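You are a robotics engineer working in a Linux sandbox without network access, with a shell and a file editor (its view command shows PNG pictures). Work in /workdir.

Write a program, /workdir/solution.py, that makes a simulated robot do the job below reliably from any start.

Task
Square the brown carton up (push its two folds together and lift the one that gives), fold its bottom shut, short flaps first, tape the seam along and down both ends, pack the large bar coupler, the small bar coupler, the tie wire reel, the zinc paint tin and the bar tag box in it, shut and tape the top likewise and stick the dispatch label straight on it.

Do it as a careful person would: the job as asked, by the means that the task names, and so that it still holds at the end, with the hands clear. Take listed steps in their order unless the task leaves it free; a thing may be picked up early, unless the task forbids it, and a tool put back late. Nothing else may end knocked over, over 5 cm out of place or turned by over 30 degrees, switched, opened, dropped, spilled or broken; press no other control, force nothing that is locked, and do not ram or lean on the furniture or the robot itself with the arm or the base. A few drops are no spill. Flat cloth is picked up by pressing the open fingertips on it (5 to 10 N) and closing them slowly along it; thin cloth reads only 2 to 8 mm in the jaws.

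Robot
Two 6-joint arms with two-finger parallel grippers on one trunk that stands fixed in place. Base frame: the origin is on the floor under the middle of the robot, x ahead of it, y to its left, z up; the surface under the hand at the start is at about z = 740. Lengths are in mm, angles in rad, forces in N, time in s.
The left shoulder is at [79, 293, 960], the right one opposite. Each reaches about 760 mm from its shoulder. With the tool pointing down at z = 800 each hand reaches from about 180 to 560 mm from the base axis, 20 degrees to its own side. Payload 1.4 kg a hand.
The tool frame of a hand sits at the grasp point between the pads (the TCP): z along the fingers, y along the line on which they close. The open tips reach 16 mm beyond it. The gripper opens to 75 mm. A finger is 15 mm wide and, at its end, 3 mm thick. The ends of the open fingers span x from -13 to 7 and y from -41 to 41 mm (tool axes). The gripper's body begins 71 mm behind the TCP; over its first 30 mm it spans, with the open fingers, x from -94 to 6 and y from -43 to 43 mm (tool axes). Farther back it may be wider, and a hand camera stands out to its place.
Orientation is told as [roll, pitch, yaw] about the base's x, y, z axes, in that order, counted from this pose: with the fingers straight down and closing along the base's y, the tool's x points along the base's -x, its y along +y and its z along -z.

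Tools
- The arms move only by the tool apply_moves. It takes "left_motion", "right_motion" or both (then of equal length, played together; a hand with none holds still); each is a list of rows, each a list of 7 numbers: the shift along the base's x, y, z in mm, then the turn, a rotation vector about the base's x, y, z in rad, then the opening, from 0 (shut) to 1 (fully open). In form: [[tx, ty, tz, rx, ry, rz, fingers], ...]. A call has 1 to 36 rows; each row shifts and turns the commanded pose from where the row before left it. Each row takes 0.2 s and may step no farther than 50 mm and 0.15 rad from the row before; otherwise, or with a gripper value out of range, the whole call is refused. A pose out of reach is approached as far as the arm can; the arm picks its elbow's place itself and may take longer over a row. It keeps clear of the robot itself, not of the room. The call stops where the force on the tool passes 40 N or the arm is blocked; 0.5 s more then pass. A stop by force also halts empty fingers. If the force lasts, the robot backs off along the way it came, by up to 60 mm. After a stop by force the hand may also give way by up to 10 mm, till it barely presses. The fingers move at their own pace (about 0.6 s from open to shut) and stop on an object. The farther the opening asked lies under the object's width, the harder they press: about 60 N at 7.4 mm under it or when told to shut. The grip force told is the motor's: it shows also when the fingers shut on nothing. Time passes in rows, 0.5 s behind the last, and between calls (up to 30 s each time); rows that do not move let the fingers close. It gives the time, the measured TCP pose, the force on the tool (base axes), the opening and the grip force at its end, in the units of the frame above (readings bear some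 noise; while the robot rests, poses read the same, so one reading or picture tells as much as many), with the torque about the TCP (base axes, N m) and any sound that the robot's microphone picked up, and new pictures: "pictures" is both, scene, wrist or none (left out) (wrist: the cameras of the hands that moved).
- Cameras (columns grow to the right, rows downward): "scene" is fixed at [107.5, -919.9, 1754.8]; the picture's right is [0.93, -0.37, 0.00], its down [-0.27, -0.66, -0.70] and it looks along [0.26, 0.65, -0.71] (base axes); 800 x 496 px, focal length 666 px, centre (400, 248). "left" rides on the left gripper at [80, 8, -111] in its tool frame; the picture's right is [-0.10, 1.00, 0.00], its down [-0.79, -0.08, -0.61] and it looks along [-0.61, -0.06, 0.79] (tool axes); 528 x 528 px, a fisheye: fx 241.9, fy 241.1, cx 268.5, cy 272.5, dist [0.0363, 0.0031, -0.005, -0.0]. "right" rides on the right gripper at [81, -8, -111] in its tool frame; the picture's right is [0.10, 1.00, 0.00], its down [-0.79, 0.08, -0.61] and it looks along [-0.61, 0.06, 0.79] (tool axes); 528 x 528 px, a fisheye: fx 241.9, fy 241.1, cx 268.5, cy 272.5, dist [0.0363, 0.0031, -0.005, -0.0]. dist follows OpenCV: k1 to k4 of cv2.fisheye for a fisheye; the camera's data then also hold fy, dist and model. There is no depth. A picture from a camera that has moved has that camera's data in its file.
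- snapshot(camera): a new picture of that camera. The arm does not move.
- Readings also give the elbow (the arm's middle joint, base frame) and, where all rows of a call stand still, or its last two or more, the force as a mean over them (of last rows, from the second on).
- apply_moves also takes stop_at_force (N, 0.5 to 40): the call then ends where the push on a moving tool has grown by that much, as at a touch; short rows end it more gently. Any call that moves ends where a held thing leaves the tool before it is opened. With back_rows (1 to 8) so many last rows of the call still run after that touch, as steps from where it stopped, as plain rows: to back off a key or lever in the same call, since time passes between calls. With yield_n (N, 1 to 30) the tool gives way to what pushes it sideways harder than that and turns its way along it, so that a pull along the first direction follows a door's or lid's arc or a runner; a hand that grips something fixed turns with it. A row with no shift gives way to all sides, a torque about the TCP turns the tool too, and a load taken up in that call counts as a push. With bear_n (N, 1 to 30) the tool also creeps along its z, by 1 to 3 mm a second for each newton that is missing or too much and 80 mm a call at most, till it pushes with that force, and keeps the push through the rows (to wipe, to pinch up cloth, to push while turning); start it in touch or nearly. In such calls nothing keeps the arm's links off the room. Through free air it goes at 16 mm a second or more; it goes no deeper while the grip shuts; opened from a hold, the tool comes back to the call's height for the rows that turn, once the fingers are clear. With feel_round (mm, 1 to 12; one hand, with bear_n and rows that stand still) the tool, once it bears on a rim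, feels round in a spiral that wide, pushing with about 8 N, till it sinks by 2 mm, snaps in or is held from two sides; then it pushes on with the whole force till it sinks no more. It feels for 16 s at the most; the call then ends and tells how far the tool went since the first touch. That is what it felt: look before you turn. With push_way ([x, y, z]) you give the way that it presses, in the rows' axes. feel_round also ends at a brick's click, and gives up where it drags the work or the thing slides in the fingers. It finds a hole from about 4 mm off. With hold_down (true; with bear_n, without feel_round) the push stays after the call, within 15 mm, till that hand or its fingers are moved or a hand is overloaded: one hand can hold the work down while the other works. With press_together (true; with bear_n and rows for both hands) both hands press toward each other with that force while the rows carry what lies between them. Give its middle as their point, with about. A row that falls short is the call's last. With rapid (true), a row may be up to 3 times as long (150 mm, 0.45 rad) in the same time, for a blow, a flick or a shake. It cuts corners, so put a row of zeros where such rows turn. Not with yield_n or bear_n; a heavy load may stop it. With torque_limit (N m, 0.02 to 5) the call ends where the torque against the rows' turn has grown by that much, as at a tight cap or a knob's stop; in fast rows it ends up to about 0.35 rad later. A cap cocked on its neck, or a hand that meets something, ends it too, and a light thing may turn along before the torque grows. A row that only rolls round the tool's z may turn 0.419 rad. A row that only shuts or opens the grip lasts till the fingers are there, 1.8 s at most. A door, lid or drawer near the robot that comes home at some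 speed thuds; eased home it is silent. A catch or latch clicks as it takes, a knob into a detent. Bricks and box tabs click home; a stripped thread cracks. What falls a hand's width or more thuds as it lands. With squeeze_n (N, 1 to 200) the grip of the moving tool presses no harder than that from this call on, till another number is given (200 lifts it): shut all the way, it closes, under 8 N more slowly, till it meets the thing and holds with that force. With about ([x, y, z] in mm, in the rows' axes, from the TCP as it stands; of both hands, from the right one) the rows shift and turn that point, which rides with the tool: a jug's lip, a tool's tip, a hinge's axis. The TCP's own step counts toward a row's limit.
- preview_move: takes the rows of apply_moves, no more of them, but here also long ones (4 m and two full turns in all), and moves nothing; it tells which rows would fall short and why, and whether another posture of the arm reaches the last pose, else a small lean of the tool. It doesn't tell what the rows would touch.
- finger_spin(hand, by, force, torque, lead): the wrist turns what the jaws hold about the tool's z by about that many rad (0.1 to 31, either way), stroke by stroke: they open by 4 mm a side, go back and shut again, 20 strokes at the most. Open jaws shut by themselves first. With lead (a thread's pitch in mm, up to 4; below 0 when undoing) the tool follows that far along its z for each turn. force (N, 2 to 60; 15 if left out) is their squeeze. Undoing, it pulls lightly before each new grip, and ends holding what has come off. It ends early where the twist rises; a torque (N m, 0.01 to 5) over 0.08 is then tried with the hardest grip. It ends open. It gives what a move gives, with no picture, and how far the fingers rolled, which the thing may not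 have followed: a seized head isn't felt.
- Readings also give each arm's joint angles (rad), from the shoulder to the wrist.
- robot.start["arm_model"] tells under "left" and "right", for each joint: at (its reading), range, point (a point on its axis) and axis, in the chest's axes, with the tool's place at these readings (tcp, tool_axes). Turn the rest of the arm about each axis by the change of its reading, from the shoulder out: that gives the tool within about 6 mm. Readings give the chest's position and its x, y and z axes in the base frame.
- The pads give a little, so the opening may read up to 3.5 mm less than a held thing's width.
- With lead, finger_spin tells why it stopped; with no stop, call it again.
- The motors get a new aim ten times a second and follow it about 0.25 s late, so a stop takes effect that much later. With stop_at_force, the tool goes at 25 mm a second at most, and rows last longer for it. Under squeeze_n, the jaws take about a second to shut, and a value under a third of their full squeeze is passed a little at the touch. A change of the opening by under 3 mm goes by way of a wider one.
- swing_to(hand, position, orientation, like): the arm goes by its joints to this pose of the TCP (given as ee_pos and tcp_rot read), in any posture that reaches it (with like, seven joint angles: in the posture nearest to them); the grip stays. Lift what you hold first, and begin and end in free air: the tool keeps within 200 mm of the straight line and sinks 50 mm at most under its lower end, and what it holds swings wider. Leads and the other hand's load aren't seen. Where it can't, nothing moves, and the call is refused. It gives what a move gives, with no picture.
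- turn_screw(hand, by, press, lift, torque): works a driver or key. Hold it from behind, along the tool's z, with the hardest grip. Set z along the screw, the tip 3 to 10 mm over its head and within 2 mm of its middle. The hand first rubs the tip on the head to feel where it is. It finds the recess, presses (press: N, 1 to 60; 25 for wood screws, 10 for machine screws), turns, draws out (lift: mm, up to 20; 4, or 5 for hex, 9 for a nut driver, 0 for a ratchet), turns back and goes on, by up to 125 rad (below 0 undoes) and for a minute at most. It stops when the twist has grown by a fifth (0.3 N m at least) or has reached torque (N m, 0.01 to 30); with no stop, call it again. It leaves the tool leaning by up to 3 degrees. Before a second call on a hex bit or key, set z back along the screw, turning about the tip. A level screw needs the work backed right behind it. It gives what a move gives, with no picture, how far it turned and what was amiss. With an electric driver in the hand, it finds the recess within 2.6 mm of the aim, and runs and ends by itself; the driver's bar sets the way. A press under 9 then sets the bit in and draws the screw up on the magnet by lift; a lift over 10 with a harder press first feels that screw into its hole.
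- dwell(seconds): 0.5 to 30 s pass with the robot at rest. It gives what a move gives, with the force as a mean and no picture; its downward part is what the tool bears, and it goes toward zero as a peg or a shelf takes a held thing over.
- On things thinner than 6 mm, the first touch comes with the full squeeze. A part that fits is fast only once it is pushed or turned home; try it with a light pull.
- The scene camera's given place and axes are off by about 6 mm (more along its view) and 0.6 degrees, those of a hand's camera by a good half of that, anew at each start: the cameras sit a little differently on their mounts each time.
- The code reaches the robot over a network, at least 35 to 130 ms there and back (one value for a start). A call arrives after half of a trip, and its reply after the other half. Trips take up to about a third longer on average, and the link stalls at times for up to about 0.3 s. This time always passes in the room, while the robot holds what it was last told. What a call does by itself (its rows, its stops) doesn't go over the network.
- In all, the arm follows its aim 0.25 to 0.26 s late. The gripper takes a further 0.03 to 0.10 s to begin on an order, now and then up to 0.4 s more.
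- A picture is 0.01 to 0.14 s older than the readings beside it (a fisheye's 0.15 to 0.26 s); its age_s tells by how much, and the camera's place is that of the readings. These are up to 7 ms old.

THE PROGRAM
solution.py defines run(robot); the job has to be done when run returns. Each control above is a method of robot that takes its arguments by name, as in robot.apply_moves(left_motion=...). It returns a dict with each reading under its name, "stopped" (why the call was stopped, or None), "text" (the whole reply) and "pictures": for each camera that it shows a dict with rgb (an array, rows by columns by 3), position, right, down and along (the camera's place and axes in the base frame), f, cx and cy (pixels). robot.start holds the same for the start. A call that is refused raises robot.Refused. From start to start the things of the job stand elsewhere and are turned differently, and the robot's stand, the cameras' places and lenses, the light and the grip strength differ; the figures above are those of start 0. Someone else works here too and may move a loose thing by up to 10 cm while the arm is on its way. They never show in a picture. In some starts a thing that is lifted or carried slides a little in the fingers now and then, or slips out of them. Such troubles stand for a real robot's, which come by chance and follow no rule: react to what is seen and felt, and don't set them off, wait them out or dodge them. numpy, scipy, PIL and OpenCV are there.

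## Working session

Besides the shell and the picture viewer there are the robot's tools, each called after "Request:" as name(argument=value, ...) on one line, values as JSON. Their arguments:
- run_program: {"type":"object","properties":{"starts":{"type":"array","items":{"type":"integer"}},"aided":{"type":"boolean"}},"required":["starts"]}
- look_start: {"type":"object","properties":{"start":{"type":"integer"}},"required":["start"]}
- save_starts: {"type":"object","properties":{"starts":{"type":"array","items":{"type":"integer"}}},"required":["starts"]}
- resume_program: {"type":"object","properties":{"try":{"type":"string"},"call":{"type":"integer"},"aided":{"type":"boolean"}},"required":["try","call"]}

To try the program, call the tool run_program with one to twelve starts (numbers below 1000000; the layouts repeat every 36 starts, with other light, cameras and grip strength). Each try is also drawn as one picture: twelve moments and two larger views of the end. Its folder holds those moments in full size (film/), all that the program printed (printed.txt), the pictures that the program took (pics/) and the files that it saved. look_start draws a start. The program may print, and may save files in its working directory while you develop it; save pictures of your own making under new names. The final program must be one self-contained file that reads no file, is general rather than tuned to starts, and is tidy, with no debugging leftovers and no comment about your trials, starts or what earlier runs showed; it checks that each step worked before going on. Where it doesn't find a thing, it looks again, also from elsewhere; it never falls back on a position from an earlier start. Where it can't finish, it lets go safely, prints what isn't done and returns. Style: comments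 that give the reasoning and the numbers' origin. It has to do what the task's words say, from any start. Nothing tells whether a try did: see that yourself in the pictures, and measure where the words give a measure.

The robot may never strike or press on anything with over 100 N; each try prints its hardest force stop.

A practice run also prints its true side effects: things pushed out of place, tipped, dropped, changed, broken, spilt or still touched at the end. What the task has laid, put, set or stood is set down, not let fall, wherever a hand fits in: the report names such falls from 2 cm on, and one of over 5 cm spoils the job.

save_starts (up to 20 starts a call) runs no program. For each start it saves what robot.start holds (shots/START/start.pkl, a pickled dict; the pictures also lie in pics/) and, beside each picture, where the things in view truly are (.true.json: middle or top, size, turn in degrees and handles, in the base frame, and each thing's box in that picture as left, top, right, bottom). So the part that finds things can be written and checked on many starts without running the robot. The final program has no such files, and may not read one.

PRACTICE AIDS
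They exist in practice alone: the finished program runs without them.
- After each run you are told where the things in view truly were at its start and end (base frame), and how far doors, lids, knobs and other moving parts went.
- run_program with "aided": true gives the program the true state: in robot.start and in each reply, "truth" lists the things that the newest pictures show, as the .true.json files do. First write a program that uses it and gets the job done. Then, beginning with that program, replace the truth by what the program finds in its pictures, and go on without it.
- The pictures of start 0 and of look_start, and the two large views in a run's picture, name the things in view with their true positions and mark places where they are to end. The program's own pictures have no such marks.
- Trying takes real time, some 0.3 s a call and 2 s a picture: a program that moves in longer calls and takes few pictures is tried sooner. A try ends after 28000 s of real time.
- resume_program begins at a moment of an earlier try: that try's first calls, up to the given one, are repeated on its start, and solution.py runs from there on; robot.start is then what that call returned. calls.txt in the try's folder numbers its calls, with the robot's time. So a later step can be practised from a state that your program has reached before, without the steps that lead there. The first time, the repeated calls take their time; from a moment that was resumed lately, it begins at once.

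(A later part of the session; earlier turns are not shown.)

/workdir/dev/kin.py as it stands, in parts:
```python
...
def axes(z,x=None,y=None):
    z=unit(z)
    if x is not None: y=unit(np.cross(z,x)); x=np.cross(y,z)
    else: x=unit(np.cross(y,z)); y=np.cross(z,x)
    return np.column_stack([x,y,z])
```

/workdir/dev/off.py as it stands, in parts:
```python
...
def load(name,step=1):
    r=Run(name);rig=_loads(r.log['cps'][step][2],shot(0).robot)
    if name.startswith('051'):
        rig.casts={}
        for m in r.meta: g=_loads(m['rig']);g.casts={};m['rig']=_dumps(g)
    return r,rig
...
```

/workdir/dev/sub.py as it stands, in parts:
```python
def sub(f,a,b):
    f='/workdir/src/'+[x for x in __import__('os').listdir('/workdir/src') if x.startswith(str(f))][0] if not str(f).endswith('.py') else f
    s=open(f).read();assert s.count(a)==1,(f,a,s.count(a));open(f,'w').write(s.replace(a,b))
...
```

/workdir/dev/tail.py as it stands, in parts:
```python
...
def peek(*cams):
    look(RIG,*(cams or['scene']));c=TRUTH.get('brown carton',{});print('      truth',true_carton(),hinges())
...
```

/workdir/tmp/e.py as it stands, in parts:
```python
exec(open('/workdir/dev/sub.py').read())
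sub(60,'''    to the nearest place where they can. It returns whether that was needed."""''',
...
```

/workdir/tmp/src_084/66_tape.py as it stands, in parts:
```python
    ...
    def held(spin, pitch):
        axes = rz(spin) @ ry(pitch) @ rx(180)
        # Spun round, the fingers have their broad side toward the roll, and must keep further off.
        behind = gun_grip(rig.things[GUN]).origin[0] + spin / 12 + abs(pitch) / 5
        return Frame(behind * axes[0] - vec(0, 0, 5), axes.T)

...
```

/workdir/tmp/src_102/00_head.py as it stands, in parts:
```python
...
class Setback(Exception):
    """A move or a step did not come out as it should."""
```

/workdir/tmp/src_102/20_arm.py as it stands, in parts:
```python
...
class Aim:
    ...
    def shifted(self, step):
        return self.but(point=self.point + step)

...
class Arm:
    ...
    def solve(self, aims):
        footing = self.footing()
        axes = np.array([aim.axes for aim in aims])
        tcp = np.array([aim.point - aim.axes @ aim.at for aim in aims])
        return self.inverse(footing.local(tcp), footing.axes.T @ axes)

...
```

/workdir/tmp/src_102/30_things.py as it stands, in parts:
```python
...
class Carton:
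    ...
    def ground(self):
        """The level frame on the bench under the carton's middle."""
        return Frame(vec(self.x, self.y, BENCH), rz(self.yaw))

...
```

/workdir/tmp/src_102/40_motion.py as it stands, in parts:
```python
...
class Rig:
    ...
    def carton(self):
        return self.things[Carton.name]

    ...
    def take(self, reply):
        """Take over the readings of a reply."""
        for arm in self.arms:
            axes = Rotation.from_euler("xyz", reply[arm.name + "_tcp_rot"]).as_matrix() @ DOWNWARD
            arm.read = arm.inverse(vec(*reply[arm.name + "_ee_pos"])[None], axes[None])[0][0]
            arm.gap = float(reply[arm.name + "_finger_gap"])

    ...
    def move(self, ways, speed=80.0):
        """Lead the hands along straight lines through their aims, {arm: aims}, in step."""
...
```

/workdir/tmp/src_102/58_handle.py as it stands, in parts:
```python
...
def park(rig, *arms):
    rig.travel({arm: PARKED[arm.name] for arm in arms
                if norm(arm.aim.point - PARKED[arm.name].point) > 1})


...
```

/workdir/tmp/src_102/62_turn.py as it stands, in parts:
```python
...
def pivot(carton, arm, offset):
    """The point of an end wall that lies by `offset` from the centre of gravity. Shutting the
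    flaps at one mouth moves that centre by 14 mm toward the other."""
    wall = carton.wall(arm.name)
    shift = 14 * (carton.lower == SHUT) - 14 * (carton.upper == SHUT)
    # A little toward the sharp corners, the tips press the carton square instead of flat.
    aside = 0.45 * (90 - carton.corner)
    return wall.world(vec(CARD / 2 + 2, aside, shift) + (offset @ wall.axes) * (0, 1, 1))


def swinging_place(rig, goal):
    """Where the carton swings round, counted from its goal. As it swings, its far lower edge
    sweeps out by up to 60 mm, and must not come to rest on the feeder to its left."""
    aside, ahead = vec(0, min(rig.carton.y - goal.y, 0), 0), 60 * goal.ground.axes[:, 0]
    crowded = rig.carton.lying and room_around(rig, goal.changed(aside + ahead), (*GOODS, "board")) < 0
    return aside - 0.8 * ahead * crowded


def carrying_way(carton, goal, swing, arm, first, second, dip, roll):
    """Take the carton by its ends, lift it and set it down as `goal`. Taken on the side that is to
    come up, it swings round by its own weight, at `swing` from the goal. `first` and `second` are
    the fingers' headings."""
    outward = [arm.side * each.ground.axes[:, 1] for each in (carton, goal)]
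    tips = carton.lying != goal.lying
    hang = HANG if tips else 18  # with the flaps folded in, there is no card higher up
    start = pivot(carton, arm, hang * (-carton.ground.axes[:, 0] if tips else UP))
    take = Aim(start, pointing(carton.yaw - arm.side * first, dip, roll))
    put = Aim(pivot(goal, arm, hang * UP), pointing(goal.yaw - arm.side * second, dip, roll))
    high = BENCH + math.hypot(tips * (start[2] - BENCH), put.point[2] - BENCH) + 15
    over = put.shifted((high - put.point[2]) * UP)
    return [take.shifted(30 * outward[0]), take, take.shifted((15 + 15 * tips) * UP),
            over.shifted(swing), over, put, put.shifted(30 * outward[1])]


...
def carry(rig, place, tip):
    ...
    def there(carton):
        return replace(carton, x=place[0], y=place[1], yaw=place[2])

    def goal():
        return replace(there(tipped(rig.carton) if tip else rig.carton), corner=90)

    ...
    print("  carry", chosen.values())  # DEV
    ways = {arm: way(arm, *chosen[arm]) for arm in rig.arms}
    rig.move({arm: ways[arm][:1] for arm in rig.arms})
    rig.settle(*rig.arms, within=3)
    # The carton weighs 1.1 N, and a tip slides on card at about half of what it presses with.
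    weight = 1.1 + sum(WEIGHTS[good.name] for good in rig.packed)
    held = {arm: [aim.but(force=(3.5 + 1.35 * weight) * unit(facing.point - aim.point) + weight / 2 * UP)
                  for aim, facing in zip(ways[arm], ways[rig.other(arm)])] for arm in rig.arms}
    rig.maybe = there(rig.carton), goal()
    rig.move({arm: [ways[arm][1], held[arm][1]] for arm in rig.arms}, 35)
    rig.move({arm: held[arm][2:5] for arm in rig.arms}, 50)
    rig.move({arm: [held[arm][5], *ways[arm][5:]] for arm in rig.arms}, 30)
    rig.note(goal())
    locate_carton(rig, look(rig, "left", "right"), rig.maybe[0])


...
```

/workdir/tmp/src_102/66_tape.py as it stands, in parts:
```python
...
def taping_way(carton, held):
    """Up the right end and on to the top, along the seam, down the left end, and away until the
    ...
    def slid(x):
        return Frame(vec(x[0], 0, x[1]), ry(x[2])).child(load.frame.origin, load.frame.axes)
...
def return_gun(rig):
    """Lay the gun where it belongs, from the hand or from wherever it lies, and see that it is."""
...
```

```bash
cd /workdir; cat src/66_tape.py
```

```text
# ---------------------------------------------------------------------------------------------
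# Taping
# ---------------------------------------------------------------------------------------------

# The gun is held across its handle, 50 mm ahead of its middle, with the tool's x to the nose.
GUN_IN_HAND = Frame(vec(-50, 0, -7), rx(180))
# The roller's way, counted from the middle of the seam: the corners begin and end, the tape ends.
CORNER_RADIUS = ROLLER_RADIUS + 6
CORNER_IN = LENGTH / 2 + CARD - 6
CORNER_OUT = CORNER_IN + CORNER_RADIUS * math.pi / 2
TAPE_END = CORNER_OUT + 39  # nearly half way down, where the tape from the other mouth ends
HOLD_DOWN = 16.0  # pressed on the bench with this, the carton does not slide away from the roller


def on_seam(carton, held, way, slope, push=0.0, off=0.0):
    """The gun's roller so far along its way from right to left. At a `slope` of 90 degrees the
    gun's nose points down, at 0 to the right."""
    level = np.clip(way, -CORNER_IN, CORNER_IN)
    bend = np.clip((way - level) / CORNER_RADIUS, -math.pi / 2, math.pi / 2)
    surface = carton.frame.child((0, level, LONG_RIM + CARD / 2 - 6), about(0, -bend))
    return Aim(surface(0, way - level - bend * CORNER_RADIUS, CORNER_RADIUS + off),
               carton.frame.axes @ pointing(0, 0, slope - 90) @ rx(180) @ held.axes.T,
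               force=-push * surface.axes[:, 2], at=held.world(ROLLER))


def taping_way(carton, held):
    """Up the right end and on to the top, along the seam, down the left end, and away until the
    tape parts, 100 mm from where it sticks. It sticks from some 4 N on. The roller is lifted round
    the corners, where the long flaps' ends would catch it."""
    def high(*rows):
        return [on_seam(carton, held, *row) for row in rows]

    def low(*rows):
        """With the hand between the robot's beam below and the left arm above. At over 22
        degrees the blade would scrape the left wall."""
        rises = [880 - on_seam(carton, held, way, 0).point[2] for way, *_ in rows]
        return [on_seam(carton, held, way, np.clip(rise / 3, -12, 22), *rest)
                for rise, (way, *rest) in zip(rises, rows)]
    top, side = CORNER_IN - 8, CORNER_OUT + 4
    last = TAPE_END + 7  # at this end no tail of tape lies ahead of the roller
    corner = [(top, 0), *[(way, 0, 5) for way in np.linspace(top + 5, side - 3, 6)], (side, 0, 4)]
    return (high((-TAPE_END, 106, 0, 40), (-TAPE_END, 106, 0, 6)),
            high((-TAPE_END, 106), (-TAPE_END, 106, 5), (-side + 3, 106, 5),
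                 *[(-way, np.interp(way, (top, side), (95, 106)), 0, 5) for way, *_ in corner[::-1]]),
            high((-top, 95), (-top, 95, 5), (-70, 87, 5)),
            high((0, 50, 5), (50, 15, 5)) + low((top - 10, 5)),
            low((top + 2, 5), *corner),
            low((side,), (side, 6), (last, 6), (last,), (TAPE_END - 10, 0, 35)),
            high((CORNER_OUT + 15, 30, 0, 70), (CORNER_OUT - 6, 45, 0, 92)))


def on_both_flaps(carton, along, dip, angle, above=0.0):
    """The left hand's open fingertips on both long flaps, 68 mm from their creases."""
    across = FLAP / 2 * (sin(max(carton.upper[2], angle - 8)) - sin(max(carton.upper[3], angle - 8)))
    return Aim(carton.frame(across, along, LONG_RIM + 7 + 68 * cos(angle) + above),
               pointing(carton.yaw - 90, dip), min(WIDTH + CARD - 136 * sin(angle), FULL_GAP),
               -np.interp(angle, (45, 85, 90), (0, 8, HOLD_DOWN)) * UP)


def shutting_way(carton, along, dip):
    return [on_both_flaps(carton, along, dip, 45, 40),
            *[on_both_flaps(carton, along, dip, angle) for angle in range(45, 91, 5)]]


SHUTTING_CHOICES = [(along, dip) for along, dip in FLATTENING_CHOICES if dip >= 35]


def steadying_way(carton, across, along, heading, dip, roll):
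    """The left fingertips press the carton on the bench, so that it does not give way."""
    aim = Aim(carton.frame(across, along, LONG_RIM + 5), pointing(heading, dip, roll))
    return [aim.shifted(30 * UP), aim, aim.but(force=-HOLD_DOWN * UP)]


def plan_steadying(rig, beside):
    """The arms cross here, and have but a few millimetres to spare."""
    carton = rig.carton

    def merits(choices):
        ways = [steadying_way(carton, *choice) for choice in choices]
        room = rig.rate(rig.left, [[*way, resisting(way[-1], beside[-1])] for way in ways],
                        touch=("carton",), beside=beside)
        across, along = np.abs(choices[:, 0]), choices[:, 1]
        return room - np.maximum.reduce([(across - along) / 12, across - 45, along - 45])

    choices = list(itertools.product((-30, 0, 30), (-20, 10, 40), range(-70, -19, 10),
                                     range(25, 66, 10), range(-60, 121, 30)))
    _, choice = rig.hunt(merits, choices, vec(10, 10, 5, 4, 12), np.geomspace(1.5, 0.3, 6), 100, 10)
    print("  steady", I([_]), I(choice))  # DEV
    return steadying_way(carton, *choice)


def resisting(hold, roller):
    """The left hand takes up half of the roller's sideways push."""
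    return hold.but(force=-HOLD_DOWN * UP - roller.force * (0.5, 0.5, 0))


def swung(gun, angle):
    """The gun after its handle has been pushed round. It turns about the far rim of its hub."""
    middle = gun.frame.world(LIES[gun.lie] @ vec(140, 26, 0))
    place = middle + rz(angle) @ (gun.frame.origin - middle)
    return replace(gun, x=place[0], y=place[1], yaw=gun.yaw + angle)


def gun_grip(gun):
    """When the gun lies on its back, its side plate covers the handle from 45 mm on."""
    return GUN_IN_HAND.child((23 * (gun.lie != FLAT), 0, 0))


def at_gun(gun, held, gap=48.0):
    return Aim(gun.frame(*GUN_CENTRE), gun.frame.axes @ held.axes.T, gap, at=held.world(GUN_CENTRE))


def gun_way(gun, skew):
    """The wrist cannot roll far enough to face the handle squarely. So the open fingers come
    down astride it at a `skew`, and swing it round by that much."""
    grip, spot = at_gun(swung(gun, skew), gun_grip(gun)), gun_grip(gun).local(ZERO)
    astride = grip.shifted(gun.frame(*spot) - swung(gun, skew).frame(*spot)).but(gap=FULL_GAP)
    return [astride.shifted(70 * UP), astride.shifted(35 * UP), astride, grip, grip.shifted(45 * UP)]


SKEWS = [(skew,) for skew in range(-40, 61, 2)]
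AT_GUN = {"ignore": (GUN,), "touch": ("bench", "carton upper")}


def locate_gun(rig, views):
    """The gun belongs where it was first seen from close by, or where someone else has put it."""
    known, gun = rig.things[GUN], locate(rig, GUN, views)
    if rig.gun_home is None or (at_home(rig, known) and apart(known, gun) > 35 and not rig.attempt):
        rig.gun_home = gun


def at_home(rig, gun):
    """Three quarters of what the task allows."""
    return (gun.lie == FLAT and apart(gun, rig.gun_home) < 38
            and abs(wrap(gun.yaw - rig.gun_home.yaw)) < 22)


def handy(rig, gun):
    """Whether the right hand can take the gun there in the grip for taping."""
    return rig.rate(rig.right, [gun_way(gun, *skew) for skew in SKEWS], beside=False, **AT_GUN).max() > 7


def handy_places(rig, gun):
    """Places to the right of the carton where the gun can be taken without a skew."""
    places = [replace(gun, x=x, y=y, yaw=yaw, foot=BENCH) for x in range(180, 520, 30)
              for y in range(-720, -300, 30) for yaw in (-120, -90, 45, 60, 75, 90)]
    points = np.array([np.vstack([prism.hull()[::5] for prism in place.prisms()]) for place in places])
    room = np.min([shape.distance(points).min(1) for shape in rig.obstacles((GUN,))], 0)
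    places = [place for place in itertools.compress(places, room > 25)
              if rig.bench.distance(place.frame.world(vec((-40, 0, 0), (200, 0, 0)))).max() < -15]
    if len(places) < 2:
        raise Setback("there is no place to lay the gun")
    room = rig.rate(rig.right, [gun_way(place, 0) for place in places], beside=False, **AT_GUN)
    merits = room - [apart(gun, place) / 40 + abs(wrap(gun.yaw - place.yaw)) / 30 for place in places]
    return [places[i] for i in np.argsort(-merits)[:40]]


def slanted(gun, spin, pitch):
    """A grip on the handle that does for carrying only. Spun round, the fingers have their broad
    side toward the roll, and must keep further from it."""
    axes = rz(spin) @ ry(pitch) @ rx(180)
    behind = gun_grip(gun).origin[0] + spin / 12 + abs(pitch) / 5
    return Frame(behind * axes[0] - vec(0, 0, 5), axes.T)


def move_gun(rig, places):
    """Take the gun by its handle at whatever slant the hand can, and lay it at one of the places."""
    right = rig.right

    def way(held, *places):
        return [at_gun(place, held).shifted(z * UP) for place in places for z in (60, 35, 0)]

    def whole_way(_, grip, place):
        return way(slanted(gun, *grip), rig.things[GUN], place)

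    def room(gun):
        return rig.rate(right, [way(slanted(gun, *grip), gun) for grip in grips], beside=False,
                        **AT_GUN).max() - 3

    if not right.load:
        gun, body = rig.things[GUN], HAND_BODY * vec(1, right.side, 1, 1)
        grips = [grip for grip in itertools.product((0, 180), range(-50, 51, 10))
                 if all((prism.distance(body[:, :3]) > body[:, 3] + 8).all()
                        for prism in gun.prisms(slanted(gun, *grip)))]
        free_up(rig, GUN, room)
        choices = list(itertools.product(grips, places))
        if len(places) == 1 and rig.rate(right, [whole_way(right, *choice) for choice in choices],
                                         **AT_GUN).max() < 3:  # no grip serves both ends
            move_gun(rig, handy_places(rig, places[0]))
        grip, _ = line_up(rig, partial(locate_gun, rig), whole_way, choices, [right],
                          lambda grip, place: (abs(grip[1]) + places.index(place)) / 8, **AT_GUN)[right]
        print("  move gun", grip, len(grips))  # DEV
        aims = way(slanted(gun, *grip), rig.things[GUN])
        take(rig, right, GUN, SIZES[GUN][1], slanted(gun, *grip), aims[1:], aims[1])
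    place, = rig.best(right, partial(way, right.load.frame), zip(places),
                      lambda place: places.index(place) / 8, least=-10, **AT_GUN)
    aims = way(right.load.frame, place)
    rig.travel({right: aims[1].but(gap=0)}, pace=0.5)
    put(rig, right, place, aims[1:], aims[:1])


def leaning_way(gun, spin, pitch, lean):
    """Down around the upright gun's handle, with it round the edge on which it stands, and away.
    At a `lean` above 0 it goes toward its side plate."""
    grip = Aim(vec(gun.x, gun.y, max(gun.frame.origin[2] - 14, gun.foot + 5)),
               rz(gun.yaw + spin) @ ry(pitch) @ rx(180), 65)
    side = -np.sign(lean) * gun.prisms()[1].frame.axes[:, 2]
    edge = vec(gun.x, gun.y, gun.foot) + SIZES[GUN][2] / 2 * side
    turns = [rotation(math.radians(abs(angle)) * np.cross(UP, side)) for angle in (lean / 2, lean)]
    half, over = (Aim(edge + turn @ (grip.point - edge) + 3 * UP, turn @ grip.axes, 48) for turn in turns)
    return [grip.shifted(75 * UP), grip.shifted(40 * UP), grip, half, over, over.back(50).shifted(15 * UP)]


def lean_gun(rig):
    """Take the upright gun by its handle, lean it well past the 25 degrees at which it tips, and
    let it sink on to its side. It returns whether the hand had the room for that."""
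    right, body = rig.right, HAND_BODY * vec(1, rig.right.side, 1, 1)

    def way(_, *choice):
        return leaning_way(rig.things[GUN], *choice)

    def clear(aim):
        return all((prism.distance(aim.tool.world(body[:, :3])) > body[:, 3] + 6).all()
                   for prism in rig.things[GUN].prisms())

    choices = [choice for choice in itertools.product((0, 180), range(-45, 46, 15), (65, 55, 45, -60, -45))
               if clear(way(right, *choice)[2])]
    if rig.rate(right, [way(right, *choice) for choice in choices], **AT_GUN).max() < 3:
        return False
    choice = line_up(rig, partial(locate_gun, rig), way, choices, [right],
                     lambda spin, pitch, lean: abs(pitch) / 8 - lean / 4, least=-3, **AT_GUN)[right]
    print("  lean", choice)  # DEV
    aims = way(right, *choice)
    rig.fallen.append(GUN)
    lower(rig, right, aims[1:3])
    rig.grip(right, 0)
    rig.move({right: [aim.but(gap=0) for aim in aims[3:5]]}, 45)
    rig.grip(right, aims[-1].gap)
    rig.move({right: aims[-1:]}, 30)
    find_fallen(rig, GUN)
    return True


def topple_gun(rig):
    """If the gun has landed upright, the hand could not lay it down. On its roll, it is pushed over
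    by the top, toward its side plate; it goes after some 40 mm. On its roller it would only slide."""
    for _ in range(4):
        gun = rig.things[GUN]
        if gun.lie not in (ON_ROLL, ON_ROLLER):
            return
        if not ((gun.lie == ON_ROLLER or rig.attempt > 1) and lean_gun(rig)):
            shove(rig, GUN, {tuple(-60 * gun.prisms()[1].frame.axes[:2, 2]): 0})
    raise Setback("the gun does not lie down")


def fetch_gun(rig):
    """Get the gun into the grip for taping, however it lies or is held."""
    right = rig.right

    def way(_, skew):
        return gun_way(rig.things[GUN], skew)

    if right.load and norm(turn_between(right.load.frame.axes, GUN_IN_HAND.axes)) > 0.17:
        move_gun(rig, handy_places(rig, right.load.thing))
    if not right.load:
        topple_gun(rig)
        if not handy(rig, rig.things[GUN]):
            move_gun(rig, handy_places(rig, rig.things[GUN]))
        skew, = line_up(rig, partial(locate_gun, rig), way, SKEWS, [right], lambda skew: 2 * abs(skew),
                        least=4, **AT_GUN)[right]
        print("  gun", skew)  # DEV
        aims = way(right, skew)
        take(rig, right, GUN, SIZES[GUN][1], gun_grip(rig.things[GUN]), aims[1:-1], aims[-1])
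    if right.load.thing.lie == ON_BACK:
        turn_gun_over(rig)


def turn_gun_over(rig):
    """The gun has been picked up from its back. The left hand takes the end of the handle, and
    rolls it over while the right hand lets go. At this place the gun hangs as steeply as both
    wrists allow, so that its weight does not twist it out of the fingers."""
    left, right = rig.arms
    gun, place = replace(right.load.thing, lie=FLAT), vec(305, 120, 972)
    grip = Aim(place, pointing(40, 0, -32), at=GUN_IN_HAND(50, 0, 0))
    ends = [Aim(place, pointing(-50, 58, roll), at=vec(-3, 0, 94)) for roll in (-90, 0, 90)]
    first = grip.but(at=right.load.frame(50, 0, 0))
    park(rig, left)
    rig.travel({right: first}, pace=0.6)
    rig.travel({left: ends[0].back(50).but(gap=50)})
    rig.settle(left, right)
    rig.move({left: [ends[0].but(gap=50)]}, 45)
    peek("right", "left")  # DEV
    hand_on(rig, right, gun, Frame(vec(-3, 0, 44), ry(-90)))
    rig.move({left: ends[:1], right: [first.back(60).but(gap=50)]}, 45)
    rig.move({left: ends[1:], right: [grip.back(60).but(gap=50)]})
    rig.settle(left, right)
    peek("right", "left")  # DEV
    rig.move({right: [grip.but(gap=50)]}, 45)
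    hand_on(rig, left, gun, GUN_IN_HAND)
    rig.move({right: [grip], left: [ends[-1].back(50).but(gap=50)]}, 45)


def hand_on(rig, giver, gun, held):
    """The other hand shuts on the gun before this one opens."""
    taker = rig.other(giver)
    rig.grasp(taker, gun, SIZES[GUN][1], held)
    giver.load = None
    rig.move({giver: [giver.aim], taker: [taker.aim]})  # the weight passes over
    rig.grip(giver, 50)


def check_gun(rig):
    """See by its roll of tape how the gun lies in the hand: it may slide or tilt on the pads."""
    right, load = rig.right, rig.right.load

    def slid(x):
        return Frame(vec(x[0], 0, x[1]), ry(x[2])).child(load.frame.origin, load.frame.axes)
    result = fit([view.place(rig, loads_hide=False) for view in look(rig, "right")],
                 lambda x: load.thing.prisms(right.tool.child(slid(x).origin, slid(x).axes))[1:2],
                 (12, 4, 3), 22, spacing=6)
    print("  in hand", result.x, result.support)  # DEV
    if result.support < 0.5:
        return_gun(rig)
        raise Setback("the gun has turned in the fingers")
    right.load = replace(load, frame=slid(result.x))


def lay_gun(rig, place):
    """Lay the gun down from the grip for taping, and with the open fingers swing it into place."""
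    right = rig.right
    skew, = rig.best(right, partial(gun_way, place), SKEWS, lambda skew: 2 * abs(skew), **AT_GUN)
    above, _, astride, grip, lifted = gun_way(place, skew)
    laid = at_gun(swung(place, skew), right.load.frame)
    # The handle has play between the fingers, and the arm gives as it pushes.
    play = (np.clip(skew, -10, 10) + skew / 2) * place.frame.axes[:, 1]
    rig.travel({right: lifted.but(gap=0)}, pace=0.6)
    put(rig, right, place, [lifted, laid], [grip, astride.shifted(play).but(gap=grip.gap), astride, above])


def return_gun(rig):
    """Lay the gun where it belongs, from the hand or from wherever it lies, and see that it is."""
    right, home = rig.right, rig.gun_home
    gun = rig.things.get(GUN)
    if right.load or (not at_home(rig, gun) and (gun.lie != FLAT or handy(rig, home))):
        fetch_gun(rig)
        lay_gun(rig, home if handy(rig, home) else handy_places(rig, home)[0])
    if not at_home(rig, rig.things[GUN]):
        move_gun(rig, [home])
    gun = locate(rig, GUN, look(rig, "right", "scene"))
    print("  gun back", I([apart(gun, home), gun.yaw - home.yaw]))  # DEV
    if not at_home(rig, gun):
        raise Setback("the gun is not back in its place")


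def roll(rig, aims):
    """Lead the roller through the aims while the left hand holds the carton."""
    left, right = rig.arms
    rig.move({right: aims, left: [resisting(left.aim, aim) for aim in aims]}, 30)
    if not aims[-1].force.any():
        rig.settle(right)
    if norm(right.lag) > 15:
        raise Setback("the roller has left its way")
    print("  roller", I(rig.carton.frame.local(right.tool(*right.aim.at))))  # DEV


def check_tape(rig):
    """Look for tape, which is twice as warm in colour as card, on the seam and both ends."""
    frame, views = rig.carton.frame, look(rig, "scene")
    for where, normal, spots in (
            ("right end", -frame.axes[:, 1], [(0, -LENGTH / 2 - CARD, z) for z in (22, 32, 42)]),
            ("left end", frame.axes[:, 1], [(0, LENGTH / 2 + CARD, z) for z in (22, 32, 42)]),
            ("seam", UP, [(x, y, LONG_RIM + 2) for x in (-8, 8) for y in range(-112, 113, 14)])):
        spots = frame.world(np.array(spots))
        for _ in range(4):
            good = [view for view in views if view.sees(spots).all()
                    and (unit(view.frame.origin - spots) @ normal).min() > 0.3]
            if any((view.colours(view.project(spots)[None])[..., 0] > 0.76).all() for view in good):
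                break
            views = look_afresh(rig, spots.mean(0), normal)
        else:
            raise Setback(f"there is no tape on the {where}")


def run_gun(rig):
    """Hold the long flaps shut and run the gun over the seam and both ends."""
    left, right = rig.arms
    crease_long_flaps(rig)
    if not right.load:
        put_right(rig, folding=False)
    fetch_gun(rig)
    rig.travel({right: taping_way(rig.carton, right.load.frame)[0][0]}, pace=0.6)
    chosen = line_up(rig, partial(locate_carton, rig),
                     lambda _, *choice: shutting_way(rig.carton, *choice), SHUTTING_CHOICES, [left],
                     flattening_cost, ignore=("carton",))[left]
    print("  shut", chosen)  # DEV
    check_gun(rig)
    rig.move({left: shutting_way(rig.carton, *chosen)[:1]})
    rig.settle(left, within=2.5)
    rig.maybe = rig.carton, replace(rig.carton, upper=SHUT)
    rig.move({left: shutting_way(rig.carton, *chosen)}, 50)
    carton = rig.note(rig.maybe[1])
    *first, middle, corner, end, away = taping_way(carton, right.load.frame)
    steady = plan_steadying(rig, [*corner[::2], end[-1], *end[1:3]])
    for part in first:
        roll(rig, part)
    rig.move({left: [left.aim.eased(), left.aim.eased().shifted(60 * UP)]})
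    rig.travel({left: PARKED["left"]})
    rig.move({right: middle}, 45)
    rig.travel({left: steady[0]}, berth=12)
    rig.move({left: steady}, 50)
    for part in (corner, end):
        roll(rig, part)
    rig.move({left: steady[::-1]})
    rig.travel({left: PARKED["left"]}, berth=12)
    rig.move({right: away}, 60)


def carry_back(rig):
    """Carry the gun low and nearly flat over the carton's top. The shorter way leads round behind
    the carton, where no hand could pick it up again."""
    carton, right = rig.carton, rig.right
    way = [Aim(carton.frame(0, along, LONG_RIM + high), pointing(carton.yaw + heading, dip, roll),
               at=right.load.centre)
           for along, high, heading, dip, roll in ((190, 115, 15, 30, -75), (100, 75, 20, 62, -90),
                                                   (-90, 65, 5, 76, -90), (-330, 65, -15, 76, -90))]
    print("  carry back", I(rig.rate(right, [[aim] for aim in way])))  # DEV
    if rig.rate(right, [way])[0] > 3:
        rig.move({right: way}, 120)


def tape(rig):
    """Shut the long flaps of the upper mouth, tape them, and put the gun back."""
    if not rig.tape_laid:
        run_gun(rig)
        rig.tape_laid = True
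        carry_back(rig)
    return_gun(rig)
    rig.tape_laid = False
    check_tape(rig)
```

```bash
cd /workdir; cat src/90_run.py; cat dev/sub.py; cat dev/b.py
```

```text
# ---------------------------------------------------------------------------------------------
# The job
# ---------------------------------------------------------------------------------------------

ATTEMPTS = 8
# A fit or a plan that is left without any data ends in one of the latter two.
MISHAPS = Setback, ValueError, LookupError
# Each step takes up the work from whatever state an earlier attempt at it has left.
STEPS = (("find the things", survey),
         ("square the carton up", square_up),
         ("stand it with its bottom up", stand_up),
         ("fold the bottom in", fold_in),
         ("tape the bottom", tape),
         ("turn the carton over", turn_over),
         *[(f"pack the {name}", partial(pack, name=name)) for name in GOODS],
         ("fold the top in", fold_in),
         ("tape the top", tape),
         ("lay the label on", lay_label),
         ("press the label down", press_label))


def back_out(rig, arm):
    """A way out of a tight spot, in steps toward more room; in doubt up and backward."""
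    steps = unit(np.array(list(itertools.product((-1, 0, 1), (-1, 0, 1), (0, 1))), float))
    way = [arm.aim]
    for _ in range(12):
        tries = [way[-1].shifted(20 * step).but(axes=ry(tilt) @ way[-1].axes)
                 for tilt in (0, -5) for step in steps]
        room = rig.rate(arm, [[aim] for aim in tries], enough=40)
        bias = steps @ (5 * UP - 4 * way[-1].axes[:, 2])
        best = np.argmax(room + np.r_[bias, bias - 2])
        way.append(tries[best])
        if len(way) > 3 and room[best] > 30:
            break
    return way


def let_go(rig):
    """Take the forces off, and bring the hands into the open, as far as that goes."""
    with suppress(Setback):
        rig.move({arm: [Aim(arm.tool(*TIP), arm.tool.axes, arm.aim.gap)] for arm in rig.arms}, 40)
    for arm in rig.arms:
        with suppress(Setback):
            if not arm.load and arm.aim.gap < arm.gap - 1.5:  # the fingers pinch something
                rig.grip(arm, min(arm.gap + 20, FULL_GAP))
    for arm in rig.arms * 2:
        with suppress(Setback):
            if rig.rate(arm, [[arm.aim]], enough=40)[0] < 30:
                rig.move({arm: back_out(rig, arm)}, 60)


def recover(rig):
    """After a setback, free the hands and see how things now are."""
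    let_go(rig)
    if rig.bench is None:
        return
    park(rig, *[arm for arm in rig.arms if not arm.load])
    if GUN in rig.fallen and rig.tape_laid:  # it may lie on the carton and hide much of it
        find_fallen(rig, GUN)
    locate_carton(rig, look(rig, "left", "right"), *(() if rig.tape_laid else rig.maybe))
    if GUN in rig.fallen:
        find_fallen(rig, GUN)
    if rig.fallen or rig.left.holds(*GOODS) or rig.attempt in (3, 6):
        review_goods(rig)
    for arm in rig.arms[:1 + (rig.carton.lower != SHUT)]:  # the right hand may go on packing
        if arm.holds(*GOODS):
            leave(rig, arm)
    park(rig, *[arm for arm in rig.arms if not arm.load])


def carry_out(rig, task, step):
    """Try a step until it works; it returns whether it did."""
    for rig.attempt in range(ATTEMPTS):
        try:
            if rig.attempt:
                recover(rig)
            rig.maybe = ()
            step(rig)
            return True
        except MISHAPS as setback:
            print(f"{task}: {setback}")
            failed(rig, setback)  # DEV
    return False


def clear_away(rig):
    """Lay down what the hands still hold, and take them away from the work."""
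    for arm in rig.arms:
        if arm.holds(GUN):
            return_gun(rig)
        elif arm.holds(*GOODS):
            leave(rig, arm)
    park(rig, *rig.arms)


def finish(rig, cleanly):
    """Leave the work with empty hands, whether it is done or not."""
    for _ in range(3):
        try:
            if not cleanly:
                let_go(rig)
            clear_away(rig)
            return
        except MISHAPS as setback:
            print(f"clearing away: {setback}")
            cleanly = False


def run(robot):
    rig, left_over = Rig(robot), list(STEPS)
    while left_over and carry_out(rig, *left_over[0]):
        left_over.pop(0)
    finish(rig, not left_over)
    print("Not done: " + "; ".join(task for task, _ in left_over) if left_over else "All done.")
def sub(f,a,b):
    f='/workdir/src/'+[x for x in __import__('os').listdir('/workdir/src') if x.startswith(str(f))][0] if not str(f).endswith('.py') else f
    s=open(f).read();assert s.count(a)==1,(f,a,s.count(a));open(f,'w').write(s.replace(a,b))
def cut(f,a,b,new):
    f='/workdir/src/'+[x for x in __import__('os').listdir('/workdir/src') if x.startswith(str(f))][0] if not str(f).endswith('.py') else f
    s=open(f).read();assert s.count(a)==1,(f,a,s.count(a));i=s.index(a);j=s.index(b,i) if b else len(s);open(f,'w').write(s[:i]+new+s[j:])
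#!/usr/bin/env python3
"""b.py final | b.py [-x extra.py] [-r rundir step] [-u upto] [-v]"""
import sys,glob,pickle,zlib,base64
a=sys.argv[1:]
s='\n\n'.join(open(f).read() for f in sorted(glob.glob('/workdir/src/*.py')))
if 'final' in a: s=''.join(l for l in s.splitlines(True) if not l.rstrip().endswith('# DEV'))
else:
    s+=open('/workdir/dev/tail.py').read()
    if '-v' in a: s+='VERBOSE=True\n'
    if '-t' in a: s+=f'LIMIT={a[a.index("-t")+1]}\n'
    if '-a' in a: s+=f'ATTEMPTS={a[a.index("-a")+1]}\n'
    if '-s' in a: s+=f'SPAN={a[a.index("-s")+1]}\n'
    if '-u' in a: s+=f'UPTO={a[a.index("-u")+1]}\n'
    for i in [i for i,x in enumerate(a) if x in('-r','-m')]:  # -r run step | -m run view step
        L=pickle.load(open(f'/workdir/runs/{a[i+1]}/log.pkl','rb'))
        if a[i]=='-r': cp=L['cps'][int(a[i+2])]
        else: m=L['views'][int(a[i+2])];cp=(int(a[i+3]),m['call'],m['rig'],m['truth'])
        s+=f'RESUMES.append(({a[i]=="-m"},{base64.b64encode(zlib.compress(pickle.dumps(cp)))!r}))\n';print('resume',a[i+1],'call',cp[1])
    if '-x' in a: s+=open(a[a.index('-x')+1]).read()
open('/workdir/solution.py','w').write(s);compile(s,'solution.py','exec')
```

```bash
cd /workdir; cat > tmp/e1.py <<'EOF'
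exec(open('/workdir/dev/sub.py').read())
sub(62,"aside = 0.45 * (90 - carton.corner)","aside = 0.55 * (90 - carton.corner)")
sub(62,'''def swinging_place(rig, goal):''','''def sag(carton):
    """How far the middle of the lying carton goes to the left as it is pressed square."""
    return carton.lying * WIDTH / 2 * cos(carton.corner) * carton.ground.axes[:, 1]


def swinging_place(rig, goal):''')
sub(62,'''    aside, ahead = vec(0, min(rig.carton.y - goal.y, 0), 0), 60 * goal.ground.axes[:, 0]
''','''    aside = vec(0, min(rig.carton.y + sag(rig.carton)[1] - goal.y, 0), 0)
    ahead = 60 * goal.ground.axes[:, 0]
''')
sub(62,'''    return [take.shifted(30 * outward[0]), take, take.shifted((15 + 15 * tips) * UP),
''','''    return [take.shifted(30 * outward[0]), take, take.shifted((15 + 15 * tips) * UP + sag(carton)),
''')
sub(62,'''    rig.maybe = there(rig.carton), goal()
    rig.move({arm: [ways[arm][1], held[arm][1]] for arm in rig.arms}, 35)
''','''    # On a wall that leans away from it a tip would slide up. So it also presses down, until the
    # hands have brought the carton square on the bench.
    down = {arm: 4 * rig.carton.lying * max(arm.side * cos(rig.carton.corner), 0) * UP for arm in rig.arms}
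    pressed = {arm: held[arm][1].but(force=held[arm][1].force - down[arm]) for arm in rig.arms}
    rig.maybe = there(rig.carton), goal()
    rig.move({arm: [ways[arm][1], pressed[arm], pressed[arm].shifted(0.8 * sag(rig.carton))]
              for arm in rig.arms}, 35)
    peek()  # DEV
''')
sub(62,'''    rig.move({arm: held[arm][2:5] for arm in rig.arms}, 50)
''','''    rig.move({arm: held[arm][2:5] for arm in rig.arms}, 50)
    peek()  # DEV
''')
EOF
python3 tmp/e1.py; cat dev/tail.py; grep -n "side" src/40_motion.py | head -8; grep -n "def wall" -A16 src/*.py; grep -n "def ground" -A8 src/*.py;  grep -n "def frame" -A12 src/3*.py src/2*.py | head -60
```

```text
# ---- development harness (never part of the final file) ----
import io, os, pickle, sys, time, traceback, base64, zlib
np.set_printoptions(precision=1, suppress=True, linewidth=220)
def I(v): return ','.join(f'{x:.0f}' for x in v)
class _P(pickle.Pickler):
    def persistent_id(s,o):
        if isinstance(o,Tap): return '@robot'
        if isinstance(o,type) and globals().get(o.__name__) is o and o.__module__==Rig.__module__: return o.__name__
def _dumps(o):
    f=io.BytesIO();_P(f).dump(o);return f.getvalue()
def _loads(b,robot=None):
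    u=pickle.Unpickler(io.BytesIO(b));u.persistent_load=lambda k:robot if k=='@robot' else globals()[k];return u.load()
TRUTH={};T0=time.time();LIMIT=900
class Tap:
    def __init__(s,robot,n=0):
        s._r=robot;s.start=robot.start;s.Refused=robot.Refused;s.n=n;s.log=[];s.last=robot.start;s.pics=0;s.note(robot.start)
    def note(s,o):
        for t in o.get('truth') or []: TRUTH[t['name'].replace('brown carton ','')]=dict(t,call=s.n)
        if 'left_ee_pos' in o: s.last=o
        odd={x:y for x,y in o.items() if x not in('stopped','text','time_s','truth','pictures','chest position','chest axes','arm_model','taken','stops so far') and not x.startswith(('left_','right_')) and 'joints allow' not in x}
        if odd or o.get('stopped'): print('   **',s.n,o.get('stopped') or '',str(odd)[:260])
    def __getattr__(s,k):
        def f(**a):
            if time.time()-T0>LIMIT: raise RuntimeError('watchdog')
            o=getattr(s._r,k)(**a);s.n+=1;s.pics+=len(o.get('pictures') or ());s.note(o);return o
        return f
VERBOSE=False;VIEWS=[];FRIC=[];RESUMES=[];HOOK=None;UPTO=SPAN=99;RIG=None
_play=Rig.play
def _play2(s,tracks,**k):
    before={a:a.sent for a in tracks}
    _play(s,tracks,**k)
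    for a,(q,e,g) in tracks.items(): FRIC.append((a.name,s.robot.n,np.vstack([before[a],a.commands(q,e)+a.trim])[-12:],a.read,e[-1]))
Rig.play=_play2
def tell(rig,*arms,tag=''):
    for a in arms or rig.arms: print(f' {rig.robot.n} {tag} {a.name[0]} at',I(a.tool(*a.aim.at)),'lag',I(a.lag),I(np.degrees(turn_between(a.aim.axes,a.tool.axes))),'F',I(rig.robot.last[a.name+'_wrist_force']),f'gap {a.gap:.1f}')
_move=Rig.move
def _move2(s,ways,*a,**k):
    _move(s,ways,*a,**k)
    if VERBOSE: tell(s,*ways,tag=sys._getframe(1).f_code.co_name)
Rig.move=_move2
_vi=View.__init__
def _vi2(s,rig,camera,picture):
    _vi(s,rig,camera,picture)
    VIEWS.append(dict(camera=camera,call=rig.robot.n,pos=np.array(picture['position']),sum=int(s.rgb[::7,::7].sum()),rig=_dumps(rig),truth=dict(TRUTH)))
View.__init__=_vi2
def hinges():
    return ' '.join(f"{''.join(w[0] for w in n.split())}={t['now']:.0f}{'' if t['call']>=RIG.robot.n-3 else '?'}" for n,t in sorted(TRUTH.items(),key=lambda a:a[0].split()[::-1]) if 'now' in t)
def true_carton():
    c=TRUTH.get('brown carton')
    if not c: return None
    d=rz(c['yaw']+90)[:,0];d*=np.sign(d@(vec(*c['centre'])-RIG.carton.frame.origin));return I([*(vec(*c['centre'])-86.7*d)[:2],wrap(c['yaw']+90,180),c['tilt']])
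def peek(*cams):
    look(RIG,*(cams or['scene']));c=TRUTH.get('brown carton',{});print('      truth',true_carton(),hinges())
def failed(rig,e):
    print('SETBACK',rig.robot.n,e,[f'{x.name}:{x.lineno}' for x in traceback.extract_tb(e.__traceback__)[1:]]);tell(rig);peek('left','right','scene');sys.stdout.flush()
def run(robot):
    global RIG,UPTO
    so=sys.stdout;sys.stdout=f=open('out.txt','w');cps={};t0=time.time()
    try:
        broken=False
        if RESUMES and robot.start.get('time_s',1)>0:
            now=robot.start if 'left_ee_pos' in robot.start else robot.dwell(seconds=.5);fresh=Rig(Tap(type('S',(),dict(start=now,Refused=Exception))))
            broken,(first,n,blob,tr)=min([(b,pickle.loads(zlib.decompress(base64.b64decode(r)))) for b,r in RESUMES],key=lambda c:sum(norm(a.read-b.read) for a,b in zip(_loads(c[1][2]).arms,fresh.arms)))
            UPTO=min(UPTO,first+SPAN);TRUTH.update(tr);tap=Tap(robot,n);rig=_loads(blob,tap)
            for k,v in fresh.__dict__.items(): rig.__dict__.setdefault(k,v)
            tap.n+='left_ee_pos' not in robot.start
        else: first=0;tap=Tap(robot);rig=Rig(tap)
        RIG=rig
        for i in range(first,min(UPTO,len(STEPS))+1):
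            cps[i]=(i,tap.n,_dumps(rig),dict(TRUTH))
            print(f'== {i}',STEPS[i][0] if i<len(STEPS) else 'END','call',tap.n,'t',tap.last.get('time_s'),'pics',tap.pics,'cpu %.0f wall %.0f'%(time.process_time(),time.time()-t0));f.flush()
            if HOOK: HOOK(rig,i)
            if broken and i==first: recover(rig)
            if i<min(UPTO,len(STEPS)) and not carry_out(rig,*STEPS[i]): print('GAVE UP',STEPS[i][0]);finish(rig,False);break
            if i==len(STEPS): finish(rig,True);print('ALL DONE')
    except Setback as e:
        print('SETBACK',e,[f'{x.name}:{x.lineno}' for x in traceback.extract_tb(e.__traceback__)[1:]]);tell(rig);peek('left','right','scene')
    except Exception: traceback.print_exc(file=f)
    finally:
        pickle.dump(dict(cps=cps,views=VIEWS,fric=FRIC,truth=TRUTH),open('log.pkl','wb'));f.close();sys.stdout=so
def _ss(s,d):
    if 'name' in d: d=dict(d);d['thing']=Thing(d.pop('name'),0,0,0)
    s.__dict__.update(d)
Load.__setstate__=_ss
10:PARKED = {name: Aim(vec(390, 290 * side, 1240), pointing(-15 * side, 25))  # out of all ways
11:          for name, side in (("left", 1), ("right", -1))}
87:    def gauge(self, arm, ignore=(), touch=(), beside=True):
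91:        do not count for the pads. `beside` lists the other arm's aims; True takes it where it is
97:        if beside:
98:            aims = [other.aim] if beside is True else beside
122:            if beside:
127:    def rate(self, arm, ways, enough=20.0, beside=True, **rules):
src/30_things.py:182:    def wall(self, side):
src/30_things.py-183-        """The frame in the middle of a wall: x out of the carton, y along the wall, z as ours."""
src/30_things.py-184-        across = vec(sin(self.corner), -cos(self.corner), 0)
src/30_things.py-185-        middle, heading = {"left": (vec(0, LENGTH / 2, 0), self.corner),
src/30_things.py-186-                           "right": (vec(0, -LENGTH / 2, 0), self.corner + 180),
src/30_things.py-187-                           "near": (-WIDTH / 2 * across, 180), "far": (WIDTH / 2 * across, 0)}[side]
src/30_things.py-188-        return self.frame.child(middle, rz(heading)).child((CARD / 2, 0, 0))
src/30_things.py-189-
src/30_things.py-190-    def flap(self, side, angle, end=1):
src/30_things.py-191-        """The frame in the middle of a flap's crease: x out of its outer face, z to its edge."""
src/30_things.py-192-        rim = SHORT_RIM if side in SIDES[:2] else LONG_RIM
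src/30_things.py-193-        return self.wall(side).child((0, 0, end * rim), rx(90 - 90 * end) @ ry(-angle))
src/30_things.py-194-
src/30_things.py-195-    def prisms(self):
src/30_things.py-196-        parts = []
src/30_things.py-197-        for i, side in enumerate(SIDES):
src/30_things.py-198-            span, rim = (WIDTH, SHORT_RIM) if i < 2 else (LENGTH, LONG_RIM)
src/30_things.py:163:    def ground(self):
src/30_things.py-164-        """The level frame on the bench under the carton's middle."""
src/30_things.py-165-        return Frame(vec(self.x, self.y, BENCH), rz(self.yaw))
src/30_things.py-166-
src/30_things.py-167-    @property
src/30_things.py-168-    def taped(self):
src/30_things.py-169-        return SHUT in (self.upper, self.lower)
src/30_things.py-170-
src/30_things.py-171-    def changed(self, by):
src/30_things.py:101:    def frame(self):
src/30_things.py-102-        return Frame(vec(self.x, self.y, self.foot + self.size[2] / 2), rz(self.yaw))
src/30_things.py-103-
src/30_things.py-104-    @property
src/30_things.py-105-    def centre(self):
src/30_things.py-106-        """Its centre of gravity, in its frame."""
src/30_things.py-107-        return LIES[self.lie] @ GUN_CENTRE * (self.name == GUN)
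src/30_things.py-108-
src/30_things.py-109-    def changed(self, by):
src/30_things.py-110-        return replace(self, x=self.x + by[0], y=self.y + by[1], yaw=self.yaw + by[2])
src/30_things.py-111-
src/30_things.py-112-    def taken(self, held):
src/30_things.py-113-        """The thing as a hand's load, lying at the frame `held` in it."""
--
src/30_things.py:155:    def frame(self):
src/30_things.py-156-        if self.lying:
src/30_things.py-157-            height = CARD + WIDTH / 2 * sin(self.corner)
src/30_things.py-158-        else:
src/30_things.py-159-            height = LONG_RIM + max(CARD / 2, FLAP * cos(min(self.lower[2:])))
src/30_things.py-160-        return Frame(vec(self.x, self.y, BENCH + height), rz(self.yaw) @ ry(-90 * self.lying))
src/30_things.py-161-
src/30_things.py-162-    @property
src/30_things.py-163-    def ground(self):
src/30_things.py-164-        """The level frame on the bench under the carton's middle."""
src/30_things.py-165-        return Frame(vec(self.x, self.y, BENCH), rz(self.yaw))
src/30_things.py-166-
src/30_things.py-167-    @property
```

```bash
cd /workdir; grep -n "cannot reach" -B8 -A3 src/40_motion.py; grep -n "def solve" -A22 src/*.py; sed -n 127,150p src/40_motion.py; grep -n "def park" -A10 src/*.py; grep -n "askew" -B3 -A3 src/*.py
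```

```text
255-            count = max(1, math.ceil(length / (speed * ROW_TIME)))
256-            for arm, goal in goals.items():
257-                samples[arm] += last[arm].toward(goal, np.arange(1, count + 1) / count)
258-            last = goals
259-        tracks = {}
260-        for arm, aims in samples.items():
261-            q, spare = arm.solve(aims)
262-            if spare.min() < -0.14:
263:                raise Setback(f"the {arm.name} hand cannot reach")
264-            tracks[arm] = q, arm.efforts(q, aims), np.array([aim.gap for aim in aims])
265-        self.play(tracks)
266-        for arm in ways:
src/20_arm.py:169:    def solve(self, aims):
src/20_arm.py-170-        footing = self.footing()
src/20_arm.py-171-        axes = np.array([aim.axes for aim in aims])
src/20_arm.py-172-        tcp = np.array([aim.point - aim.axes @ aim.at for aim in aims])
src/20_arm.py-173-        return self.inverse(footing.local(tcp), footing.axes.T @ axes)
src/20_arm.py-174-
src/20_arm.py-175-    def efforts(self, q, aims):
src/20_arm.py-176-        """The joint torques that carry the load and exert what the aims ask for, or can have."""
src/20_arm.py-177-        posture = Posture(self.side, q)
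src/20_arm.py-178-        effort = posture.torques(*(np.array([getattr(aim, part) for aim in aims])
src/20_arm.py-179-                                   for part in ("point", "force", "torque")))
src/20_arm.py-180-        give, off = ((turns[..., None] * posture.hinges).sum(1)
src/20_arm.py-181-                     for turns in (effort / STIFFNESS, self.commands(q, 0) - q))
src/20_arm.py-182-        most = MOST_GIVE - (unit(give) * off).sum(1)
src/20_arm.py-183-        effort *= (most / np.maximum(norm(give), most))[:, None]
src/20_arm.py-184-        if self.load:
src/20_arm.py-185-            effort += posture.torques(posture.tcp + posture.axes @ self.load.centre,
src/20_arm.py-186-                                      self.load.weight * UP)
src/20_arm.py-187-        return effort
src/20_arm.py-188-
src/20_arm.py-189-    def strain(self, q, effort):
src/20_arm.py-190-        return -FLEX_SHARE * (Posture(self.side, q).own_weight() + effort)
src/20_arm.py-191-
    def rate(self, arm, ways, enough=20.0, beside=True, **rules):
        """For each way (a list of aims) the least room on it, up to `enough`. Nearness to the
        joints' ends counts alike: 0.1 rad is worth 10 mm."""
        aims = [aim for way in ways for aim in way]
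        q, spare = arm.solve(aims)
        command = arm.commands(q, arm.efforts(q, aims))
        # Near full stretch a radian of the elbow is worth few millimetres.
        spare = np.minimum(spare + 0.05, np.minimum((command - JOINT_MIN) * vec(1, 1, 0.4, 1, 1, 1),
                                                    JOINT_MAX - command).min(1))
        starts = np.cumsum([0] + [len(way) for way in ways[:-1]])
        scores = np.minimum(100 * spare - 1000 * np.maximum(0.03 - spare, 0), enough)
        reachable = np.minimum.reduceat(scores, starts) > 0
        check = np.flatnonzero(np.repeat(reachable, [len(way) for way in ways]))
        gaps, room = np.array([aim.gap for aim in aims]), self.gauge(arm, beside=beside, **rules)
        other = self.other(arm)
        others = [other.told_balls([other.aim] if beside is True else beside)] if beside else []
        for chunk in filter(len, np.array_split(check, len(check) // 300 + 1)):
            told = arm.told_balls([aims[i] for i in chunk])
            own = ([between(told, np.vstack(balls)) for balls in others]
                   + [(shape.distance(told[..., :3]) - told[..., 3]).min(1) for shape in TRUNK])
            scores[chunk] = np.min([scores[chunk], room(q[chunk], gaps[chunk]),
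                                    np.min(own, 0) - ROBOT_BERTH], 0)
        return np.minimum.reduceat(scores, starts) - 100 * ~reachable

src/58_handle.py:27:def park(rig, *arms):
src/58_handle.py-28-    rig.travel({arm: PARKED[arm.name] for arm in arms
src/58_handle.py-29-                if norm(arm.aim.point - PARKED[arm.name].point) > 1})
src/58_handle.py-30-
src/58_handle.py-31-
src/58_handle.py-32-def lower(rig, arm, way, *more):
src/58_handle.py-33-    """Go down a way, with a halt to make sure of the aim before its last 20 mm."""
src/58_handle.py-34-    low = [aim for aim in way if aim.point[2] < way[-1].point[2] + 20]
src/58_handle.py-35-    rig.move({arm: way[:-len(low)]})
src/58_handle.py-36-    rig.settle(arm, within=2)
src/58_handle.py-37-    rig.move({arm: [*low, *more]}, 45)
src/60_square.py-47-
src/60_square.py-48-def slide_flat(rig):
src/60_square.py-49-    """If the hands cannot get at both folds, take the flat carton by its side edges and slide it
src/60_square.py:50:    to the nearest place where they can. It is also turned back if it lies far askew to the left,
src/60_square.py-51-    for once it is open its leaning ends give the tips little hold. It returns whether it slid."""
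src/60_square.py-52-    def in_reach(carton, room):
src/60_square.py-53-        return all(squaring_room(rig, carton, arm, GOODS) > room for arm in rig.arms[::-1])
```

```bash
cd /workdir; cat > tmp/e2.py <<'EOF'
exec(open('/workdir/dev/sub.py').read())
sub(66,'''    """See by its roll of tape how the gun lies in the hand: it may slide or tilt on the pads."""
''','''    """See by its roll of tape how the gun lies in the hand: it may slide or tilt on the pads. If
    the arm could no longer lead the roller all the way, the gun is laid down, to be taken anew."""
''')
sub(66,'''    if result.support < 0.5:
        return_gun(rig)
        raise Setback("the gun has turned in the fingers")
    right.load = replace(load, frame=slid(result.x))
''','''    if result.support >= 0.5:
        right.load = replace(load, frame=slid(result.x))
        _, spare = right.solve(sum(taping_way(rig.carton, right.load.frame), []))
        if spare.min() > -0.03:
            return
    park(rig, rig.left)
    return_gun(rig)
    raise Setback("the gun has turned in the fingers")
''')
sub(90,'''    """Lay down what the hands still hold, and take them away from the work."""
''','''    """Lay down what the hands still hold, and take them away from the work."""
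    with suppress(Setback):
        park(rig, *[arm for arm in rig.arms if not arm.load])
''')
EOF
python3 tmp/e2.py; python3 dev/b.py -u 3
```

```text
(no output)
```

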